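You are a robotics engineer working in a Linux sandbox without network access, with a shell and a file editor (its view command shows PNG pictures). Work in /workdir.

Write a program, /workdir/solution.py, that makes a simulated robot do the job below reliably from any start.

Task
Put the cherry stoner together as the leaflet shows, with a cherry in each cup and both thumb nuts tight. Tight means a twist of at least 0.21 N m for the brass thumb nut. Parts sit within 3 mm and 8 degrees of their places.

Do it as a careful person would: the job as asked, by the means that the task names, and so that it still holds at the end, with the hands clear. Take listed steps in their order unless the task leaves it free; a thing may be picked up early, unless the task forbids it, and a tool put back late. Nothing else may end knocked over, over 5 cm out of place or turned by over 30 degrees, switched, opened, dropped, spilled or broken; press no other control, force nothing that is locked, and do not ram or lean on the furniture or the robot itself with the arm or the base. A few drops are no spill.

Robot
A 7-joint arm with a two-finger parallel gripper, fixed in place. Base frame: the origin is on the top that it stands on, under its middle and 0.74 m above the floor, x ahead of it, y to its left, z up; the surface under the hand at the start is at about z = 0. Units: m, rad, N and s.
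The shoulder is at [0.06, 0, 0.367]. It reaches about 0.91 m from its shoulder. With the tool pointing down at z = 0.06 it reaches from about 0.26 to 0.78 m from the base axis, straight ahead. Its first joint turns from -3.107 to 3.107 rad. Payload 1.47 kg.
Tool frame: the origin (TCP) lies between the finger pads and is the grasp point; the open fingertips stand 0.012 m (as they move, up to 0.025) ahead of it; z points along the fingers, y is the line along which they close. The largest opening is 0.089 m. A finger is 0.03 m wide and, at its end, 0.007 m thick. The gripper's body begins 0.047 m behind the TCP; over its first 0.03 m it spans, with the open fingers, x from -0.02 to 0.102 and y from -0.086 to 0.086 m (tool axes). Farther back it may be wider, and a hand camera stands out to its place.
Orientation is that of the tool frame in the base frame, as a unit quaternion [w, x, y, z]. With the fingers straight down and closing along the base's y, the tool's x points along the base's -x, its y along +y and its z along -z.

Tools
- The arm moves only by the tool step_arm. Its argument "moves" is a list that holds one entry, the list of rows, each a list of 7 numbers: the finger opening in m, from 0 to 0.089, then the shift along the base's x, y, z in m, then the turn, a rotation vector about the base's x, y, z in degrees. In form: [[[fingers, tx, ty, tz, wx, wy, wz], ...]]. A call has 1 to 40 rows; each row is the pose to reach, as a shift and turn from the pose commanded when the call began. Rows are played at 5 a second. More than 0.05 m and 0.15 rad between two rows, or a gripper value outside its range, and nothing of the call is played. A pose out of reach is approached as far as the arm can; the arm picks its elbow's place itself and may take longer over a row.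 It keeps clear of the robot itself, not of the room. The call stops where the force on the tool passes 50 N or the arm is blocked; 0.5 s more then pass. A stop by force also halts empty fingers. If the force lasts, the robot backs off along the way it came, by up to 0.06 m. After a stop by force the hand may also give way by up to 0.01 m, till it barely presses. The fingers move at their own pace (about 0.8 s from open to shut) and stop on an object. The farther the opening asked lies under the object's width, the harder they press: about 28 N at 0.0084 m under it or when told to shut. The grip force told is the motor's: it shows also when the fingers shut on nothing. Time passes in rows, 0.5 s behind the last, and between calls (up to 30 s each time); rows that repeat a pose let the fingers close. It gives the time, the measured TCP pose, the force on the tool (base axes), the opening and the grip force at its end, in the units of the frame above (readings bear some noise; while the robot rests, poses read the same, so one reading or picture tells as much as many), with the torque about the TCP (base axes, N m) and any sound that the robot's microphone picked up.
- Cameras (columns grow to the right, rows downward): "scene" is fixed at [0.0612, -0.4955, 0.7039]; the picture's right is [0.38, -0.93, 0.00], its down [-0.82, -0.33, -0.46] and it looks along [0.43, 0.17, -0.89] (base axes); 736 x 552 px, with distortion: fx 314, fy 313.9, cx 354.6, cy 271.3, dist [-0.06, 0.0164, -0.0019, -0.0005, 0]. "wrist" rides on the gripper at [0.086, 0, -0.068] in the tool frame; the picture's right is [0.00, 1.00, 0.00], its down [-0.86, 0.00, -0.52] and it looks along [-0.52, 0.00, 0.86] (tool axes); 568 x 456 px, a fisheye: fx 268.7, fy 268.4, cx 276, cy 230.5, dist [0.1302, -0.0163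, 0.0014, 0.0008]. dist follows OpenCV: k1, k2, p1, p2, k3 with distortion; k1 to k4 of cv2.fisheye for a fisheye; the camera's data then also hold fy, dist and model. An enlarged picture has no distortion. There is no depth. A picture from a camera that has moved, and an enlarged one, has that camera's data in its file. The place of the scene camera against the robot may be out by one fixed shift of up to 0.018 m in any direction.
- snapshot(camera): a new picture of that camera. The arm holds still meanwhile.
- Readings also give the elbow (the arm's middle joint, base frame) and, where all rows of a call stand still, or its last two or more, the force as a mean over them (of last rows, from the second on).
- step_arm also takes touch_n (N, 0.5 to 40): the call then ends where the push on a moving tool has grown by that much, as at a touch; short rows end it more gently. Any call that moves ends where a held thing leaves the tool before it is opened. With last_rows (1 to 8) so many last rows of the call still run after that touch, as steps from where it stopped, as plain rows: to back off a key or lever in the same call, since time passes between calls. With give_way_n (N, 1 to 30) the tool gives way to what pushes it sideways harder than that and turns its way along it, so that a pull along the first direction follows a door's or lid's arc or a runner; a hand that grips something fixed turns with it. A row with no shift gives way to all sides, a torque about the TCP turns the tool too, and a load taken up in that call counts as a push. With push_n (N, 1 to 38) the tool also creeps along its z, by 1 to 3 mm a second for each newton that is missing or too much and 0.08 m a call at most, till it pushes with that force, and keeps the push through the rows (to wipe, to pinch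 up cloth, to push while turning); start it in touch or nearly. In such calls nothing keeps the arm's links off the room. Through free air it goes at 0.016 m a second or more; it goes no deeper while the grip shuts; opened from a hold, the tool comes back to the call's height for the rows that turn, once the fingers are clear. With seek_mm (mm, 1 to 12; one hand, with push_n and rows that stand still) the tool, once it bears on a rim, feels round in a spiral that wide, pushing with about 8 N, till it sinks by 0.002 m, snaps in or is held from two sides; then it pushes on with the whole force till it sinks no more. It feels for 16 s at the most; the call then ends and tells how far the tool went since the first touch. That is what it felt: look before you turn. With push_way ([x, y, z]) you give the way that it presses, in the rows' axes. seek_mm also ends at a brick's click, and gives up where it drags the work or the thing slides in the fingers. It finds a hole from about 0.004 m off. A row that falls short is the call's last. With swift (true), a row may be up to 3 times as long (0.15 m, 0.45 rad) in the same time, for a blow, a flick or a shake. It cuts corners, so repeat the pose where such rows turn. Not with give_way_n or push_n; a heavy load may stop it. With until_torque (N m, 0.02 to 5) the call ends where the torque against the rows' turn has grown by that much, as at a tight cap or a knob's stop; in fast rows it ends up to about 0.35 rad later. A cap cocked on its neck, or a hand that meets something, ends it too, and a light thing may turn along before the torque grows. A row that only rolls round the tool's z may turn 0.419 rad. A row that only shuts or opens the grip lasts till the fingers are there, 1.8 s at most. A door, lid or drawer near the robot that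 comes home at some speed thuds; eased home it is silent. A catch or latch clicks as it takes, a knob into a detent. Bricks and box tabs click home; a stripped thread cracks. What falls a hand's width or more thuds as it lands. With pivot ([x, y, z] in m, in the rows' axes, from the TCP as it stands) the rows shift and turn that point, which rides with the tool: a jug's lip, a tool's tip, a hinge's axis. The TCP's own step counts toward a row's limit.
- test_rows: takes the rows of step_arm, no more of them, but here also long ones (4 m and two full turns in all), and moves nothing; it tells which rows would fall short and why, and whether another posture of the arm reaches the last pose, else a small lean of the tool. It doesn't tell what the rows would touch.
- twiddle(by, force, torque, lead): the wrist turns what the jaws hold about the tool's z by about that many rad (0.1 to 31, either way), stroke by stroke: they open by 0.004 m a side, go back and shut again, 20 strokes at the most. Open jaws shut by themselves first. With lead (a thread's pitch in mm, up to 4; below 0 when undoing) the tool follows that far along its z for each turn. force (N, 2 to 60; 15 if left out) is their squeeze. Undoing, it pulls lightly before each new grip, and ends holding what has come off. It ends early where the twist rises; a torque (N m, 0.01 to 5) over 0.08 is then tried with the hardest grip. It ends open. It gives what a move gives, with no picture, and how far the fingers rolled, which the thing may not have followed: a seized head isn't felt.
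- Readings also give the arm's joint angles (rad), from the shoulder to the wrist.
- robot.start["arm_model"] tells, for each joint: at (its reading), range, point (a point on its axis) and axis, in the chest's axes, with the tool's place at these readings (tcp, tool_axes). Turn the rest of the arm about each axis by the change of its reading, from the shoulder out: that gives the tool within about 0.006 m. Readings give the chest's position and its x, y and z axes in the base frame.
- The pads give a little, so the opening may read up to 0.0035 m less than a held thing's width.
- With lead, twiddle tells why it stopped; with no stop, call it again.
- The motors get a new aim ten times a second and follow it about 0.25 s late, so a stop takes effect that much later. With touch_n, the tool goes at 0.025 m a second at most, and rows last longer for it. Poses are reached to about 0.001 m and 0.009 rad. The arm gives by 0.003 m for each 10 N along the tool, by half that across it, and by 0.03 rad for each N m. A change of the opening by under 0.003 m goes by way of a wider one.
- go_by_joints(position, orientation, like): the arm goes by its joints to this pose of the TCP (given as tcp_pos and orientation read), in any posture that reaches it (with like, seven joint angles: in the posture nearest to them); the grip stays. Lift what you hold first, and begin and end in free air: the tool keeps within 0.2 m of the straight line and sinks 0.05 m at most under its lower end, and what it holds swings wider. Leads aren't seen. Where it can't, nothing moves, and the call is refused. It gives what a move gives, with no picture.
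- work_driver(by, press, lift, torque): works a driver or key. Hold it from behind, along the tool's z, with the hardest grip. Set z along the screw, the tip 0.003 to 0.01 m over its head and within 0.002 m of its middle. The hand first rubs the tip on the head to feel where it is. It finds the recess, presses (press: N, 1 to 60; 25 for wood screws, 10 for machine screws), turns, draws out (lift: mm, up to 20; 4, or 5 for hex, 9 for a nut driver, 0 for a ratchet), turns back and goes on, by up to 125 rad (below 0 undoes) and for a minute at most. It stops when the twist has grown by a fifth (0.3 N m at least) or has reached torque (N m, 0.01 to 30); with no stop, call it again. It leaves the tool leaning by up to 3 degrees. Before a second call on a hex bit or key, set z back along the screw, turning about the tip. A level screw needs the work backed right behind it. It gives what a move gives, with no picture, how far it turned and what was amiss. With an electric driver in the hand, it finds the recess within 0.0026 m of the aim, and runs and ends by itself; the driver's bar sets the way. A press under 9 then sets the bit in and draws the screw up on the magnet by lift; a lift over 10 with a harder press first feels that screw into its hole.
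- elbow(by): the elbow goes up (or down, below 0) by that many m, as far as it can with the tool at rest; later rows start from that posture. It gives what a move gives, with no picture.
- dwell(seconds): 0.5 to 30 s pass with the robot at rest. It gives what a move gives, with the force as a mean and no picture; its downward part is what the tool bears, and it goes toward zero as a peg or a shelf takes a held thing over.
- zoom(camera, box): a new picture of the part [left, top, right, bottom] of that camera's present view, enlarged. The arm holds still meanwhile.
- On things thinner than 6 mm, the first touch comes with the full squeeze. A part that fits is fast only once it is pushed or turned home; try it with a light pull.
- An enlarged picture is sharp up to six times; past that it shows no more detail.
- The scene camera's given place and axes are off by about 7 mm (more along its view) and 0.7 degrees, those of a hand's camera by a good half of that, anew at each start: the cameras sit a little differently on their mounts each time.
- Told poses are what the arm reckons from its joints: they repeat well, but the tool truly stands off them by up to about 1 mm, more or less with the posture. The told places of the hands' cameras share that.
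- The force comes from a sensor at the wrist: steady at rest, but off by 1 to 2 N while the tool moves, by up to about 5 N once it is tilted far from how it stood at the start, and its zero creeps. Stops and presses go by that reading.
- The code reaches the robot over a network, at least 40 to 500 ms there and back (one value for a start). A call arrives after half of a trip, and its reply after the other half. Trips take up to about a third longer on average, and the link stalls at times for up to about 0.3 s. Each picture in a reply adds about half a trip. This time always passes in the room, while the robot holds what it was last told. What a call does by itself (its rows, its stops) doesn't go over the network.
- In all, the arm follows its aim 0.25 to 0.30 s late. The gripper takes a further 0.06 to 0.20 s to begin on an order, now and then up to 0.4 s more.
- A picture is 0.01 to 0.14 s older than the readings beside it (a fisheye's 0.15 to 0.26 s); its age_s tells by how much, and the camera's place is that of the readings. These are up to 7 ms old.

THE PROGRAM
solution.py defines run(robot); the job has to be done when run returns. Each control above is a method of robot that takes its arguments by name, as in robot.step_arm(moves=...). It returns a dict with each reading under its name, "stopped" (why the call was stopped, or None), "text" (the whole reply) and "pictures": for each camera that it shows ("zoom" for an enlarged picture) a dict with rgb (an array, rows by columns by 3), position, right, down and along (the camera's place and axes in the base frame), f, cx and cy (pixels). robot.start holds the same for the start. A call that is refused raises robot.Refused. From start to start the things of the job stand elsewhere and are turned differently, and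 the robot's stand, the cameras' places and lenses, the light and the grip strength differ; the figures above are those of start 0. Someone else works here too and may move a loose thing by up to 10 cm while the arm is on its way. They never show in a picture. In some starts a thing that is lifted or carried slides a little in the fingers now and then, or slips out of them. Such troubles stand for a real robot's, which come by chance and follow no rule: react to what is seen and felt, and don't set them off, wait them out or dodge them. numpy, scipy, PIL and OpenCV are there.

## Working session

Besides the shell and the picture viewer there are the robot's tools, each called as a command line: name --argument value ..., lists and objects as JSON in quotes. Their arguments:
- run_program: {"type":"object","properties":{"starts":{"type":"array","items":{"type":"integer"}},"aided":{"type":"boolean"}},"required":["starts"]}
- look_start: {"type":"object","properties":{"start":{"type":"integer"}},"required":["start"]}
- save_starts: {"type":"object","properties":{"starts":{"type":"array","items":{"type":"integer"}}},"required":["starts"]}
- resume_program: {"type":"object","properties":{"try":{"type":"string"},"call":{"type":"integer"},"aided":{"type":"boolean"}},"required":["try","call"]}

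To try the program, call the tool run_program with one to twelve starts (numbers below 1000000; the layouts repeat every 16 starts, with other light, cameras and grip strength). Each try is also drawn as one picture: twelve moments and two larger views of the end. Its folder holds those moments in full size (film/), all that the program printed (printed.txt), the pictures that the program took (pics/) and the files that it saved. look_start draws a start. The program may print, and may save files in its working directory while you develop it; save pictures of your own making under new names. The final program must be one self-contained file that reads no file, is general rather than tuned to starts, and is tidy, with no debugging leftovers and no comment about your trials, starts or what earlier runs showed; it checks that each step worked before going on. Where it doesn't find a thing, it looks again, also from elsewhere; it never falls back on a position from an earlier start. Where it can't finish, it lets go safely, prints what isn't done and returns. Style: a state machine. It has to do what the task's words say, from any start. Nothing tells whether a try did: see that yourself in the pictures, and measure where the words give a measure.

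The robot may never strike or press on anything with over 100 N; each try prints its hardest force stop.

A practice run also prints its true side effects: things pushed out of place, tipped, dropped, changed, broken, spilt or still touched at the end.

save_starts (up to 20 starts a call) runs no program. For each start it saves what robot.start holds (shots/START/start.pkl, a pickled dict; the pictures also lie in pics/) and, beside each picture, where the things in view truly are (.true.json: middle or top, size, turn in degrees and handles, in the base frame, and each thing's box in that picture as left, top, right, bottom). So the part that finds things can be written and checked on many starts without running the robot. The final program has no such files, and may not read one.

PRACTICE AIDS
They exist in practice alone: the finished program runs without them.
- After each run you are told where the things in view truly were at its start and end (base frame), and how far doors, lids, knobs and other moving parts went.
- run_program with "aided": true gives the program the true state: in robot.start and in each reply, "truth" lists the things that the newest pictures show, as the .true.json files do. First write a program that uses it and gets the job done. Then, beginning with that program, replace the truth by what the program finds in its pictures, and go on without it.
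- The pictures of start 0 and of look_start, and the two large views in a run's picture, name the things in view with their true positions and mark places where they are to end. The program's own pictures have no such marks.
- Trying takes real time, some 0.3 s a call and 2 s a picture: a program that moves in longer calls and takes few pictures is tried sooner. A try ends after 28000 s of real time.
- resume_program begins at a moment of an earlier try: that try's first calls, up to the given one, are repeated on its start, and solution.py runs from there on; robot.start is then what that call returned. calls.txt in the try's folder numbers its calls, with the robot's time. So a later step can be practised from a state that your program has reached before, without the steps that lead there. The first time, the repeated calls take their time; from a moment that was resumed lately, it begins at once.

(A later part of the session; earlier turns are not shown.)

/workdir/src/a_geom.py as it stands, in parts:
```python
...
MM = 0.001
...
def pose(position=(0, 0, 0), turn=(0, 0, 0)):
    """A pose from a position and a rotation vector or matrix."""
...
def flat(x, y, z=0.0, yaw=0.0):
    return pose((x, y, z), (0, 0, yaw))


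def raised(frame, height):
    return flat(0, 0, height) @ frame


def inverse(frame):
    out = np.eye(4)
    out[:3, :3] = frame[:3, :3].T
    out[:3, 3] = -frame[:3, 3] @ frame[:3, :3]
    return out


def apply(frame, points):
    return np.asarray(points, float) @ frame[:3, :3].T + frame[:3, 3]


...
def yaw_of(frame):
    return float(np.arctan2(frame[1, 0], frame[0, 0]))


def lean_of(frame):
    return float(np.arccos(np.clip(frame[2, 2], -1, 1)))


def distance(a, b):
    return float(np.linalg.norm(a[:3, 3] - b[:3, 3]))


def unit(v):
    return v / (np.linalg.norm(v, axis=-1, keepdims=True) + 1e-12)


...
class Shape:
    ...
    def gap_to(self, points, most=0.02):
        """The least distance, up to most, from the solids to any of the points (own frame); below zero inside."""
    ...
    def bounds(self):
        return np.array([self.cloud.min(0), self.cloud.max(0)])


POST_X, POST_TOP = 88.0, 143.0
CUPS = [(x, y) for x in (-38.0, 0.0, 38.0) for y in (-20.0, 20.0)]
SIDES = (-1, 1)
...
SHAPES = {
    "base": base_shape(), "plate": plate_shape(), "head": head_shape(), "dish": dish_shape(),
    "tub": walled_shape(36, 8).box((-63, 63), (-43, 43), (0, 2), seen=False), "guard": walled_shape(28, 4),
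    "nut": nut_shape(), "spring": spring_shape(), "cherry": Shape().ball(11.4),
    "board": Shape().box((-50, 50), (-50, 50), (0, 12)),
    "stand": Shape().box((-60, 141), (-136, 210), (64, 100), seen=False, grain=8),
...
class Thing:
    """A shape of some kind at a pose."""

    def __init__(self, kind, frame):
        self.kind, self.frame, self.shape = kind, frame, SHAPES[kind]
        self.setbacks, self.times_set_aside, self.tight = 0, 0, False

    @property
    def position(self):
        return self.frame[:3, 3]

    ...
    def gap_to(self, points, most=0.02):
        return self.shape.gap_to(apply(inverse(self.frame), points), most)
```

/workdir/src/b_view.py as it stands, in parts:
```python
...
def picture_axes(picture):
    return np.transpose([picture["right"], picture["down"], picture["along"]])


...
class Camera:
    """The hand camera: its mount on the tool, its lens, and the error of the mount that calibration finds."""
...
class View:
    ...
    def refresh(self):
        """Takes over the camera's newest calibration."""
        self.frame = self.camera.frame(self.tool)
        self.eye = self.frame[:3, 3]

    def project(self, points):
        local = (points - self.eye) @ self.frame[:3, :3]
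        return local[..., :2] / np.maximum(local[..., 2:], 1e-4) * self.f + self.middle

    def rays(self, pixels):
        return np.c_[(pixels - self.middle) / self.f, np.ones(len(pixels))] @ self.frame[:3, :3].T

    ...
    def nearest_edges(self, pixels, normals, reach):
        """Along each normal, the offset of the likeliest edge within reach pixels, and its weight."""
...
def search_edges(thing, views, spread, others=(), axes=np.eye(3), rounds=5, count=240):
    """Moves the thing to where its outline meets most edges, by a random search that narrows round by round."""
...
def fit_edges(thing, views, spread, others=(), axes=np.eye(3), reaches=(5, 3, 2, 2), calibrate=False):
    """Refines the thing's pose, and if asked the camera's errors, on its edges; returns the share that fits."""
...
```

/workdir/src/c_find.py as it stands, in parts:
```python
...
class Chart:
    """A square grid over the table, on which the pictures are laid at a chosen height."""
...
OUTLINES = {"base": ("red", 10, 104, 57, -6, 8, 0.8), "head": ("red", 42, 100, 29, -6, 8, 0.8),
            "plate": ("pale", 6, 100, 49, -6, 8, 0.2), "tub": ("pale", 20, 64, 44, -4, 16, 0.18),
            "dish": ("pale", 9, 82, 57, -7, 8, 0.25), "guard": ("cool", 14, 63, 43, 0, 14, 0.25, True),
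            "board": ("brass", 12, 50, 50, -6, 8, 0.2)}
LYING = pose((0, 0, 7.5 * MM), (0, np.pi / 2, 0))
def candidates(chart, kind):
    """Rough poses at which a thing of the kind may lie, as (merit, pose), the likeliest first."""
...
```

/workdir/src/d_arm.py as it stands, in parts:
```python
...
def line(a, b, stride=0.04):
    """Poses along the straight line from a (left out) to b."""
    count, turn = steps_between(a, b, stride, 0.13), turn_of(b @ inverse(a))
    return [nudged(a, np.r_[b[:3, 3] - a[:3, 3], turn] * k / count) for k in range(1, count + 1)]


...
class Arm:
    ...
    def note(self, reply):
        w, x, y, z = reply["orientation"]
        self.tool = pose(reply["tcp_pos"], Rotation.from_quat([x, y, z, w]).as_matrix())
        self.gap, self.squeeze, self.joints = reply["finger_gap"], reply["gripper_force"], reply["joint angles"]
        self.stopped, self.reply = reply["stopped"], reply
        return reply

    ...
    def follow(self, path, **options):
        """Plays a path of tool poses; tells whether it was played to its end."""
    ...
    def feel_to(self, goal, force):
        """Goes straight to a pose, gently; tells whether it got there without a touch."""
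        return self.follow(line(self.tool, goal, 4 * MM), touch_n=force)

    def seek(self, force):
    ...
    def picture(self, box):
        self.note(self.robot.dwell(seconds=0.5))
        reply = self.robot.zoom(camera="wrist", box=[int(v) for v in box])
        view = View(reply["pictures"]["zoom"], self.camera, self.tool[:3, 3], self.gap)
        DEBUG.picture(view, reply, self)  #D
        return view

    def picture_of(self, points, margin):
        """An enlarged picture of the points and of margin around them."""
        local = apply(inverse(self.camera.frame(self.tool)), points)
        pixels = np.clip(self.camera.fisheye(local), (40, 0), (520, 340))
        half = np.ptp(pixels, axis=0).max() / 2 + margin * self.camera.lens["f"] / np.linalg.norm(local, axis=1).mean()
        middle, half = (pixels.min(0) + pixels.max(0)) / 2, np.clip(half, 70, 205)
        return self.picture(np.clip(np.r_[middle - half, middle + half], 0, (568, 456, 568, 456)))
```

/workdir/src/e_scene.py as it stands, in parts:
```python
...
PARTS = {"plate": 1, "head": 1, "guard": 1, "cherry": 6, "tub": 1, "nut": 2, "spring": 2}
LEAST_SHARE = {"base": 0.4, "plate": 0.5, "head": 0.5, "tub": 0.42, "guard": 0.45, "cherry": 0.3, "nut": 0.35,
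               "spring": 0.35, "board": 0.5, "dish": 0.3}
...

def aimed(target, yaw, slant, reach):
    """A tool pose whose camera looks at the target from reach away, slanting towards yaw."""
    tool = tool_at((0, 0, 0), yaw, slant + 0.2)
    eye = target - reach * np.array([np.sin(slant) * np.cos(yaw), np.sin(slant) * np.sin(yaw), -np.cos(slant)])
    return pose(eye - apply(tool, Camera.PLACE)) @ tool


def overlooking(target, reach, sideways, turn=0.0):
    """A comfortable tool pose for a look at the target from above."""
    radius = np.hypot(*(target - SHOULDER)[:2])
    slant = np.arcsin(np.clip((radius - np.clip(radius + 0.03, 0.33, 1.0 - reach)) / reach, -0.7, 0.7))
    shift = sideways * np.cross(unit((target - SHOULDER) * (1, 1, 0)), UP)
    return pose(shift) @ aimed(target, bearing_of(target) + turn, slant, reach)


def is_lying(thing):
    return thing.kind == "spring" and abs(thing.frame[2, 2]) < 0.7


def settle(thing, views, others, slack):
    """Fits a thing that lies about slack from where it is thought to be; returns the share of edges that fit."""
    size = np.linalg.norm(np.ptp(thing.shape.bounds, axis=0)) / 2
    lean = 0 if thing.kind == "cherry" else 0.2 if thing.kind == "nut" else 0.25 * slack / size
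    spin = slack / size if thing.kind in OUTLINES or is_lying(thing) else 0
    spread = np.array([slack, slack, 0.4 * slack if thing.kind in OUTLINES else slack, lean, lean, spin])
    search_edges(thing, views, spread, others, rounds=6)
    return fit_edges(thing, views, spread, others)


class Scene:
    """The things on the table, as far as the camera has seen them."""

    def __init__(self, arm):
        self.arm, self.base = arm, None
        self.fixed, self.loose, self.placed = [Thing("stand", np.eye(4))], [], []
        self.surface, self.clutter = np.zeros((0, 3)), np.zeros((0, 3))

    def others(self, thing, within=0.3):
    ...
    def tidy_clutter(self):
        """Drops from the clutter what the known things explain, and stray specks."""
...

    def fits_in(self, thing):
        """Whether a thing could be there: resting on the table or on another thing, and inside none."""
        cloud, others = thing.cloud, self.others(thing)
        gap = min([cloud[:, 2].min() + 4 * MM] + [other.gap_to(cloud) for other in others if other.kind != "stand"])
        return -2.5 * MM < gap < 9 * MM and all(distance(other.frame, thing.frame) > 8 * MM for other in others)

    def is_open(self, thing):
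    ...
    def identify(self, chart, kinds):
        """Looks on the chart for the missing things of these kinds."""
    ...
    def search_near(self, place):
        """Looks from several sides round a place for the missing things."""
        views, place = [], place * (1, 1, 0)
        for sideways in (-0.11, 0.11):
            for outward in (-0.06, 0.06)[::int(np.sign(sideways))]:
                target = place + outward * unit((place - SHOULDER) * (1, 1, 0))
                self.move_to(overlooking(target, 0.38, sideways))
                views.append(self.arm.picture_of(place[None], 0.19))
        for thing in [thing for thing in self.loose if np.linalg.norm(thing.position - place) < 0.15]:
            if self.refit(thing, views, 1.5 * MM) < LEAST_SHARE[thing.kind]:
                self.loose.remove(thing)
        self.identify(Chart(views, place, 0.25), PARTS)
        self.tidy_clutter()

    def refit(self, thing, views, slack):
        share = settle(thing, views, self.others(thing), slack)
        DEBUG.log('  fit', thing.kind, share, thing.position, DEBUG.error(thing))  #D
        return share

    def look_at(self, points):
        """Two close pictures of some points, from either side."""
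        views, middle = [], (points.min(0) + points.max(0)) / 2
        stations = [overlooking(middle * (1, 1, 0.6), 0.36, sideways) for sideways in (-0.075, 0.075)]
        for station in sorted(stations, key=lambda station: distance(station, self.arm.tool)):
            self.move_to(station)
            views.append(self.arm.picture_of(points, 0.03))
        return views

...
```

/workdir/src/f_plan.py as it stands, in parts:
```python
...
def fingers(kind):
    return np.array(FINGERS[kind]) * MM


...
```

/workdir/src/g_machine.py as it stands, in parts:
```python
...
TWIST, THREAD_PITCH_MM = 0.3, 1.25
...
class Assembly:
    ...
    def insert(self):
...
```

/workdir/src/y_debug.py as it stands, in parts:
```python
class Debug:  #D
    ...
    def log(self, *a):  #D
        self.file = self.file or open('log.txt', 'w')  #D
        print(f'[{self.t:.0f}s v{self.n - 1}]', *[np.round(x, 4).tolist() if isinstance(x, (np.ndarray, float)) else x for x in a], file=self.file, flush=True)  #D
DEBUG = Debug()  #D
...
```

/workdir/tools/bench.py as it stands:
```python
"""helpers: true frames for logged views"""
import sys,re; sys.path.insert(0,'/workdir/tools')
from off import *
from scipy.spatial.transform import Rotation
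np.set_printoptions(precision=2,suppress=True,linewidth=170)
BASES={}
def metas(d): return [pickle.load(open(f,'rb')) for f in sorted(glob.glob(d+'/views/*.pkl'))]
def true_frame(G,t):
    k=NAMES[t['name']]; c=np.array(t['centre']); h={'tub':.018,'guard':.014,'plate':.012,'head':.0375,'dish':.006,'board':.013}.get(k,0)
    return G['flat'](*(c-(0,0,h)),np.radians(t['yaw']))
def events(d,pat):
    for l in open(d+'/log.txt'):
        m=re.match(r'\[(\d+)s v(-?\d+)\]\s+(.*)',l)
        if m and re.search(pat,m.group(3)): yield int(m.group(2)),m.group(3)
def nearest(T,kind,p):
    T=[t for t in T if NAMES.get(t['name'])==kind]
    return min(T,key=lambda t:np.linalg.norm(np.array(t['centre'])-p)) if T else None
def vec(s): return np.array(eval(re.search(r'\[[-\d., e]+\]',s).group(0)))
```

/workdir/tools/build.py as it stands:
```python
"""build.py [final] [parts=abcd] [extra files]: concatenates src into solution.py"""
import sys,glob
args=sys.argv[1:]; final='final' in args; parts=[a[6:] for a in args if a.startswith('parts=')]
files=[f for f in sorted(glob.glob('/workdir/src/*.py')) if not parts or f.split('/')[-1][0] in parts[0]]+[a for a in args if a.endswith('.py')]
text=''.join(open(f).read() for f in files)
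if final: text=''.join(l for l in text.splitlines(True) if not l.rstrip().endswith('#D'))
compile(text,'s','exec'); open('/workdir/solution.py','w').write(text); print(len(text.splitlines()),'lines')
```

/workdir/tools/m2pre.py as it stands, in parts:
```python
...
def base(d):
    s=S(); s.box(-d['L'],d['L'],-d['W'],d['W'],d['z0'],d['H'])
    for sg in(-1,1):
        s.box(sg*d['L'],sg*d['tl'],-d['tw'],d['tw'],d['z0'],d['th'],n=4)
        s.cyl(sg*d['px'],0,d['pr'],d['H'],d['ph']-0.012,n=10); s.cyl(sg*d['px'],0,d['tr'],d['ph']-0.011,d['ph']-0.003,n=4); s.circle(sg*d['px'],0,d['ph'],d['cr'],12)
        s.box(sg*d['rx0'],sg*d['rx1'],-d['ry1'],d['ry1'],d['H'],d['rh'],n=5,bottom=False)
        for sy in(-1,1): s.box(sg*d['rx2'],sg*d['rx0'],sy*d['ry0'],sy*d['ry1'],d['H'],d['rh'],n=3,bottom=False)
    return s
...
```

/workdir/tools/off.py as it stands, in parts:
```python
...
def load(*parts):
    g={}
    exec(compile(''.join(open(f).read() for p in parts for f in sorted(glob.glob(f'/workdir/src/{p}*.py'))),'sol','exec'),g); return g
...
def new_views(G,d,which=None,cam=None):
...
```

```bash
cd /workdir && cat > /tmp/g1.py <<'EOF'
import sys; sys.path.insert(0,'/workdir/tools')
from bench import *
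G=load('a','b'); globals().update({k:v for k,v in G.items() if not k.startswith('__')})
for s,N in ((5,(104,112,154)),(0,(107,)),(2,(110,121)),(12,(99,114))):
    d=f'runs/020_start{s}'; M=metas(d); cam=Camera(pickle.load(open(d+'/start.pkl','rb')))
    for n in N:
        m=M[n]; tool=pose(m['tcp'],picture_axes(m['p'])@cam.mount[:3,:3].T); f=true_frame(G,nearest(m['truth'],'guard',m['tcp'])); r=inverse(f)@tool
        print(s,n,'pad corners in guard frame',apply(r,[(-.0155,0,.0247),(.0155,0,.0247)]).round(3).ravel()*1e3,'tilts',[nearest(M[k]['truth'],'guard',M[k]['tcp'])['tilt'] for k in (n,n+1,n+2)])
EOF
python /tmp/g1.py
```

```text
5 104 pad corners in guard frame [ 29. -43.  15.   1. -43.  28.] tilts [0, 0, 4]
5 112 pad corners in guard frame [ -8.  43.  16. -38.  43.  22.] tilts [0, 0, 4]
5 154 pad corners in guard frame [ -7.  42.  15. -38.  42.  21.] tilts [0, 4, 1]
0 107 pad corners in guard frame [ 28. -43.  15.   0. -43.  28.] tilts [0, 0, 1]
2 110 pad corners in guard frame [ 30. -42.  16.   2. -42.  28.] tilts [0, 0, 0]
2 121 pad corners in guard frame [-13.  43.  13. -42.  43.  26.] tilts [3, 3, 6]
12 99 pad corners in guard frame [-18.  41.  10. -43.  41.  28.] tilts [0, 0, 0]
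12 114 pad corners in guard frame [ -7.  41.  12. -37.  41.  19.] tilts [0, 0, 4]
```

```bash
cd /workdir
cat >> src/b_view.py <<'EOF'


class Tracing:
    """The edges of a held thing just as one picture shows them; it stands in for the shape in later pictures."""

    def __init__(self, thing, view):
        points, normals = view.outline(thing)
        points, back = apply(thing.frame, points), inverse(thing.frame)
        pixels, ranges = view.project(points), np.linalg.norm(points - view.eye, axis=1, keepdims=True)
        offsets, weights = view.nearest_edges(pixels, normals, 4)
        points = view.eye + unit(view.rays(pixels + offsets[:, None] * normals)) * ranges
        tangents = (normals[:, ::-1] * (1, -1)) @ (back @ view.frame)[:3, :2].T
        self.edges, self.bounds = (apply(back, points)[weights > 0.6], tangents[weights > 0.6]), thing.shape.bounds

    def outline(self, _eye):
        return self.edges
EOF
python - <<'EOF'
def sub(f,a,b):
    s=open(f).read(); assert s.count(a)==1,(f,a,s.count(a)); open(f,'w').write(s.replace(a,b))
f='src/a_geom.py'
sub(f,'''    def __init__(self, kind, frame):
        self.kind, self.frame, self.shape = kind, frame, SHAPES[kind]
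        self.setbacks, self.times_set_aside, self.tight = 0, 0, False
''','''    def __init__(self, kind, frame, shape=None):
        self.kind, self.frame, self.shape = kind, frame, shape or SHAPES[kind]
        self.setbacks, self.times_set_aside, self.tight = 0, 0, False
''')
f='src/d_arm.py'
sub(f,'''        """Goes straight to a pose, gently; tells whether it got there without a touch."""
        return self.follow(line(self.tool, goal, 4 * MM), touch_n=force)
''','''        """Goes straight to a pose, gently and slower at the end; tells whether it got there without a touch."""
        path = [self.tool] + line(self.tool, goal, 4 * MM)
        return self.follow(path[1:-2] + line(path[-3:][0], goal, 2 * MM), touch_n=force)
''')
sub(f,'''    def picture_of(self, points, margin):
        """An enlarged picture of the points and of margin around them."""''','''    def picture_of(self, points, margin, halves=(70, 205)):
        """An enlarged picture of the points and of margin around them; halves bounds its half width in pixels."""''')
sub(f,"np.clip(half, 70, 205)","np.clip(half, *halves)")
sub(f,'''        return self.picture(np.clip(np.r_[middle - half, middle + half], 0, (568, 456, 568, 456)))
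''','''        return self.picture(np.clip(np.r_[middle - half, middle + half], 0, (568, 456, 568, 456)))

    def close_up(self, points):
        """A picture of what is at or between the fingers."""
        return self.picture_of(points, 0.006, (105, 160))

    def twiddle(self, by, torque):
        """Turns the nut in the fingers; tells how far they rolled and whether the nut then stood fast."""
        self.note(self.robot.twiddle(by=by, force=20, torque=torque, lead=THREAD_PITCH_MM * float(np.sign(by))))
        self.opening = min(self.gap, 0.089) if not self.holds else fingers("nut")[2]
        return abs(self.reply.get("fingers rolled") or 0), "torque" in (self.stopped or "")
''')
f='src/e_scene.py'
s=open(f).read()
sub(f,s[s.index('LEAST_SHARE = '):s.index('def aimed')],'''LEAST_SHARE = {"base": 0.4, "plate": 0.52, "head": 0.55, "tub": 0.55, "guard": 0.6, "cherry": 0.33, "nut": 0.38,
               "spring": 0.38, "board": 0.72, "dish": 0.55}
REST_HEIGHT = {"cherry": 10 * MM, "nut": 7.5 * MM, "spring": 24.9 * MM}
VOXEL = 8 * MM


''')
s=open(f).read()
sub(f,s[s.index('def settle'):s.index('class Scene')],'''def at_rest(thing, others):
    """The frame at which the thing rests level on what lies under its middle."""
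    rest, yaw, floor = flat(0, 0, REST_HEIGHT.get(thing.kind, 0)), yaw_of(thing.frame), 0.0
    if is_lying(thing):
        rest, yaw = LYING, np.arctan2(thing.frame[1, 2], thing.frame[0, 2])
    for other in others:
        spot = apply(inverse(other.frame), thing.position)[:2]
        for low, high in other.shape.boxes:
            top = other.position[2] + high[2]
            if np.all((low[:2] < spot) & (spot < high[:2])) and top < max(13 * MM, thing.position[2] - rest[2, 3] + 7 * MM):
                floor = max(floor, top)
    return flat(*thing.position[:2], floor, yaw) @ rest


def spread_of(thing, slack, level):
    """How far a thing's six coordinates may be off; a level thing keeps its height and lean."""
    size = np.linalg.norm(np.ptp(thing.shape.bounds, axis=0)) / 2
    lean = 0 if level or thing.kind == "cherry" else 0.2 if thing.kind == "nut" else 0.4 * slack / size
    spin = slack / size if thing.kind in OUTLINES or is_lying(thing) else 0
    return np.array([slack, slack, 0 if level else slack, lean, lean, spin])


def best_fit(thing, starts, views, others, slack, level):
    """Fits the thing from each of the frames; returns the largest share of edges that fit, and its frame."""
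    fits = []
    for start in starts:
        trial = Thing(thing.kind, start)
        search_edges(trial, views, spread_of(trial, slack, level), others, rounds=6)
        fits.append((fit_edges(trial, views, spread_of(trial, slack, level), others), trial.frame))
    return max(fits, key=lambda fit: fit[0])


def settle(thing, views, others, slack):
    """Fits a thing that lies about slack from its frame, at rest unless it clearly is not; returns the share."""
    share, frame = best_fit(thing, [at_rest(thing, others)], views, others, slack, True)
    if thing.kind in PARTS and share < 0.85:
        free_share, free = best_fit(thing, [thing.frame, frame], views, others, slack, False)
        tipped = abs(free[:3, 2] @ frame[:3, 2]) < (0.98 if thing.kind in REST_HEIGHT else 0.999)
        if free_share > share + 0.08 and (tipped or abs(free[2, 3] - frame[2, 3]) > 4.5 * MM):
            share, frame = free_share, free
    thing.frame = frame
    return share


''')
sub(f,'''    def fits_in(self, thing):
        """Whether a thing could be there: resting on the table or on another thing, and inside none."""
        cloud, others = thing.cloud, self.others(thing)
        gap = min([cloud[:, 2].min() + 4 * MM] + [other.gap_to(cloud) for other in others if other.kind != "stand"])
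        return -2.5 * MM < gap < 9 * MM and all(distance(other.frame, thing.frame) > 8 * MM for other in others)
''','''    def on_posts(self, thing):
        """Whether a post goes through the thing."""
        holes = {"plate": (POST_X * MM, 0, 0), "head": (POST_X * MM, 0, 0.037), "spring": (0, 0, 0), "nut": (0, 0, 0)}
        if thing.kind not in holes or abs(thing.frame[2, 2]) < 0.9:
            return False
        x, y, z = apply(inverse(self.base.frame) @ thing.frame, holes[thing.kind])
        return np.hypot(abs(x) - POST_X * MM, y) < 5 * MM and z - REST_HEIGHT.get(thing.kind, 0) < (POST_TOP - 2) * MM

    def fits_in(self, thing):
        """Whether a thing could be there: on a post, or resting on the table or on another thing and inside none."""
        cloud, others = thing.cloud, self.others(thing)
        gap = min([cloud[:, 2].min() + 4 * MM] + [other.gap_to(cloud) for other in others if other.kind != "stand"])
        rests = -3 * MM < gap < 9 * MM or self.on_posts(thing)
        return rests and all(distance(other.frame, thing.frame) > 8 * MM for other in others if other.kind != "base")
''')
sub(f,'''        for thing in [thing for thing in self.loose if np.linalg.norm(thing.position - place) < 0.15]:
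            if self.refit(thing, views, 1.5 * MM) < LEAST_SHARE[thing.kind]:
                self.loose.remove(thing)
        self.identify(Chart(views, place, 0.25), PARTS)
        self.tidy_clutter()

    def refit(self, thing, views, slack):
        share = settle(thing, views, self.others(thing), slack)
        DEBUG.log('  fit', thing.kind, share, thing.position, DEBUG.error(thing))  #D
        return share
''','''        for things in (self.fixed, self.loose):
            things[:] = [thing for thing in things if thing.kind in ("stand", "base")
                         or np.linalg.norm((thing.position - place)[:2]) > 0.15 or self.refit(thing, views)]
        self.identify(Chart(views, place, 0.25), ("dish", "board", *PARTS))
        self.tidy_clutter()

    def refit(self, thing, views):
        """Measures a known thing anew; tells whether the pictures show it."""
        trials = [Thing(thing.kind, thing.frame)]
        shares = [settle(trials[0], views, self.others(thing), 2.5 * MM)]
        if thing.kind in OUTLINES and shares[0] < 0.75:
            trials += [Thing(thing.kind, frame) for _, frame in candidates(Chart(views, thing.position, 0.17), thing.kind)[:2]]
            shares += [settle(trial, views, self.others(thing), 3 * MM) - 0.05 for trial in trials[1:]]
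        if max(shares) >= LEAST_SHARE[thing.kind]:
            thing.frame = trials[np.argmax(shares)].frame
        DEBUG.log('  fit', thing.kind, np.array(shares), thing.position, DEBUG.error(thing))  #D
        return max(shares) >= LEAST_SHARE[thing.kind]

    def sits(self, thing, goal, views):
        """Whether the pictures show the part seated at goal; if they show it otherwise, its frame is set to that."""
        others, starts = self.others(Thing(thing.kind, goal)), [goal, raised(goal, 6 * MM)]
        others = [other for other in others if other is not thing]
        if thing.kind in OUTLINES:
            length, width, _ = thing.shape.bounds[1]
            tips = [(side * 3.4 * MM / width, 0, 0) for side in SIDES] + [(0, side * 3.4 * MM / length, 0) for side in SIDES]
            starts += [goal @ pose((0, 0, 3.4 * MM), tip) for tip in tips]
        seated = best_fit(thing, [goal], views, others, MM, True)
        free = best_fit(thing, starts, views, others, 1.5 * MM, False)
        share, frame = free if free[0] > seated[0] + 0.1 else seated
        shift, lean = frame[:3, 3] - goal[:3, 3], np.arccos(min(1, abs(frame[2, 2])))
        rise = abs(shift[2]) + (lean * thing.shape.bounds[1, 1] if thing.kind in OUTLINES else 0)
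        if thing.kind == "cherry":
            right = np.hypot(*shift[:2]) < 4 * MM and rise < 6 * MM
        else:
            right = np.hypot(*shift[:2]) < 2.6 * MM and rise < 3.2 * MM and lean < (0.06 if thing.kind in OUTLINES else 0.2)
        shown = share >= 0.8 * LEAST_SHARE[thing.kind]
        thing.frame = frame if shown else goal
        DEBUG.log('  sits', thing.kind, shown and right, 'seated', seated[0], 'free', free[0], (free[1] - goal)[:3, 3] * 1000, np.degrees(lean_of(free[1])), DEBUG.error(thing))  #D
        return shown and right
''')
sub(f,"overlooking(middle * (1, 1, 0.6), 0.36, sideways) for sideways in (-0.075, 0.075)","overlooking(middle * (1, 1, 0.6), 0.33, sideways) for sideways in (-0.1, 0.1)")
sub(f,"views.append(self.arm.picture_of(points, 0.03))","views.append(self.arm.picture_of(points, 0.025))")
EOF
cat > /tmp/k1.py <<'EOF'
import sys; sys.path.insert(0,'/workdir/tools')
from bench import *
G=load('a','b','c','d','e','y'); globals().update({k:v for k,v in G.items() if not k.startswith('__')})
import re
DEBUG.log=lambda *a: print(*[np.round(x,2).tolist() if isinstance(x,(float,np.ndarray)) else x for x in a])
PL={'tub':10,'plate':46,'guard':52,'head':83.5,'spring':94.9,'nut':135,'cherry':62.5}
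for s,b in ((12,(.44,-.175)),(2,(.44,-.175)),(0,(.44,-.225)),(5,(.44,-.225))):
    d=f'runs/020_start{s}'; cam,V,T=new_views(G,d,range(2,9)); cam.error=np.zeros(6); [v.refresh() for v in V]; base=Thing('base',flat(*b,0,0))
    fit_edges(base,V,(0.01,0.01,0.0002,0,0,0.05),reaches=(16,12,8,6,4,3,2,2),calibrate=True); err=cam.error.copy()
    S=Scene(None); S.base=base; S.fixed.append(base); last=None; nc=0
    for n,l in events(d,r'^fit|^sits'):
        k=l.split()[1]
        if l.startswith('fit'): last=vec(l); continue
        loc=apply(inverse(base.frame),last)*1e3
        xy=(0,0) if k in OUTLINES else min(CUPS,key=lambda c:np.hypot(*(loc[:2]-c))) if k=='cherry' else (88*np.sign(loc[0]),0)
        goal=base.frame@pose(np.r_[xy,PL[k]]*MM); nc+=k=='cherry'
        S.placed=[t for t in S.placed if not(t.kind==k and distance(t.frame,goal)<.005)]
        if k!='cherry' or nc in(1,6):
            _,W,DEBUG.last_truth=new_views(G,d,[n-1,n],cam); cam.error=err; [w.refresh() for w in W]; t=nearest(DEBUG.last_truth,k,goal[:3,3])
            print(s,n,'true',((true_frame(G,t)-goal)[:3,3]*1e3).round(0),t['tilt'],end=''); DEBUG.last_truth=[]; S.sits(Thing(k,goal),goal,W)
        S.placed.append(Thing(k,goal))
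EOF
python /tmp/k1.py | sed 's/  */ /g'
```

```text
12 35 true [-1. -2. 4.] 5 sits tub False seated 0.49 free 0.78 [-0.25, -3.07, 3.92] 5.14 
12 45 true [-1. -1. 5.] 4 sits plate False seated 0.46 free 0.7 [-0.05, -0.86, 5.97] 4.4 
12 53 true [-1. -1. 7.] 18 sits cherry False seated 0.54 free 0.72 [0.83, -0.06, 7.88] 0.0 
12 95 true [-1. -1. 4.] 15 sits cherry True seated 0.59 free 0.75 [0.58, 0.21, 4.35] 0.0 
12 127 true [0. 0. 5.] 4 sits guard False seated 0.49 free 0.78 [0.21, -0.04, 4.58] 4.13 
12 146 true [-1. -1. 5.] 1 sits spring False seated 0.69 free 0.89 [0.3, -0.02, 4.69] 2.09 
12 180 true [-1. -1. 5.] 2 sits spring False seated 0.65 free 0.98 [0.17, 0.92, 4.96] 2.38 
12 189 true [ 0. -3. 15.] 7 sits head False seated 0.41 free 0.53 [-1.16, -0.47, 9.96] 2.11 
12 198 true [-2. -1. 6.] 2 sits head False seated 0.53 free 0.79 [-0.6, 0.3, 4.71] 0.54 
12 217 true [-1. -1. 4.] 0 sits nut False seated 0.4 free 0.77 [-0.24, -0.28, 4.5] 2.15 
12 238 true [-1. -1. 4.] 0 sits nut False seated 0.48 free 0.69 [-0.13, 0.33, 4.79] 2.31 
12 240 true [-2. -1. 4.] 1 sits head False seated 0.55 free 0.79 [-0.94, -0.73, 3.98] 0.51 
12 240 true [-1. -1. 5.] 0 sits nut False seated 0.54 free 0.88 [-0.11, -0.27, 3.95] 2.39 
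12 240 true [-1. -1. 4.] 0 sits nut False seated 0.48 free 0.87 [0.11, -0.16, 4.05] 3.41 
2 40 true [0. 1. 0.] 0 sits tub True seated 0.61 free 0.7 [0.37, 0.56, 0.94] 0.22 
2 56 true [ 1. -0. 0.] 0 sits plate True seated 0.77 free 0.77 [0.61, -0.41, 0.68] 0.92 
2 64 true [ 1. -1. 1.] 12 sits cherry True seated 0.58 free 0.73 [0.63, -0.79, 2.18] 0.0 
2 106 true [ 1. -0. 1.] 9 sits cherry True seated 0.69 free 0.64 [0.46, -0.18, -0.49] 0.0 
2 117 true [ 7. -3. 4.] 3 sits guard False seated 0.39 free 0.58 [4.13, -2.4, -3.28] 1.41 
2 126 true [ 2. -0. 0.] 0 sits guard True seated 0.8 free 0.77 [1.32, -0.98, 0.3] 0.52 
2 135 true [1. 0. 0.] 0 sits spring True seated 0.78 free 0.94 [0.52, -0.53, -1.1] 0.7 
2 145 true [ 1. -0. 0.] 0 sits spring True seated 0.91 free 0.99 [0.2, -1.17, -0.87] 0.15 
2 153 true [ 1. -0. 0.] 0 sits head True seated 0.83 free 0.86 [0.37, -0.54, 0.89] 0.46 
2 161 true [0. 0. 0.] 0 sits nut True seated 0.71 free 0.74 [-0.28, -0.1, -0.08] 2.18 
2 170 true [ 0. -0. 3.] 0 sits nut False seated 0.47 free 0.82 [-0.39, -0.64, 3.21] 0.96 
0 41 true [-1. -0. 0.] 0 sits tub True seated 0.93 free 0.93 [-0.11, -1.24, 0.28] 0.48 
0 50 true [-2. 1. 0.] 0 sits plate True seated 0.8 free 0.8 [-0.79, -0.19, 0.58] 0.71 
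0 58 true [-1. -0. -0.] 34 sits cherry True seated 0.59 free 0.76 [-0.62, -0.44, -1.62] 0.0 
0 103 true [-2. 1. 1.] 9 sits cherry True seated 0.67 free 0.66 [-1.31, 0.13, 0.08] 0.0 
0 114 true [ 7. -2. 4.] 3 sits guard False seated 0.46 free 0.54 [4.04, 1.49, -1.99] 0.72 
5 36 true [1. 1. 0.] 0 sits tub True seated 0.78 free 0.83 [0.28, 0.68, 0.65] 0.2 
5 45 true [0. 1. 0.] 0 sits plate True seated 0.78 free 0.84 [-0.32, 0.48, 1.33] 0.13 
5 53 true [ 0. -1. 1.] 30 sits cherry True seated 0.7 free 0.71 [-0.81, -0.52, 0.83] 0.0 
5 100 true [ 1. 1. -0.] 44 sits cherry True seated 0.55 free 0.68 [-0.39, 1.14, -3.1] 0.0 
5 159 true [0. 2. 0.] 0 sits guard True seated 0.88 free 0.86 [-0.86, 1.57, -0.01] 0.66 
5 168 true [-1. 1. 0.] 0 sits spring True seated 0.87 free 0.89 [-0.72, 0.5, 1.93] 0.27 
5 177 true [ 0. -0. 0.] 0 sits spring True seated 0.79 free 0.93 [-0.21, 0.02, 1.68] 0.33 
5 185 true [-1. -0. 0.] 0 sits head True seated 0.8 free 0.84 [-1.0, -0.25, 0.38] 0.4 
5 193 true [ 0. -0. 0.] 0 sits nut True seated 0.82 free 0.8 [-0.22, 0.03, -0.23] 2.24 
5 202 true [ 0. -0. 3.] 0 sits nut True seated 0.59 free 0.77 [-0.24, -0.13, 2.63] 1.47 
5 204 true [-1. -1. 1.] 1 sits head True seated 0.7 free 0.75 [0.12, -0.57, 1.11] 1.35 
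5 204 true [ 0. -0. 0.] 1 sits nut True seated 0.91 free 0.91 [0.07, -0.25, 0.75] 1.73 
5 204 true [ 0. -0. 3.] 0 sits nut False seated 0.61 free 0.8 [-0.19, -0.04, 3.31] 2.45 
```

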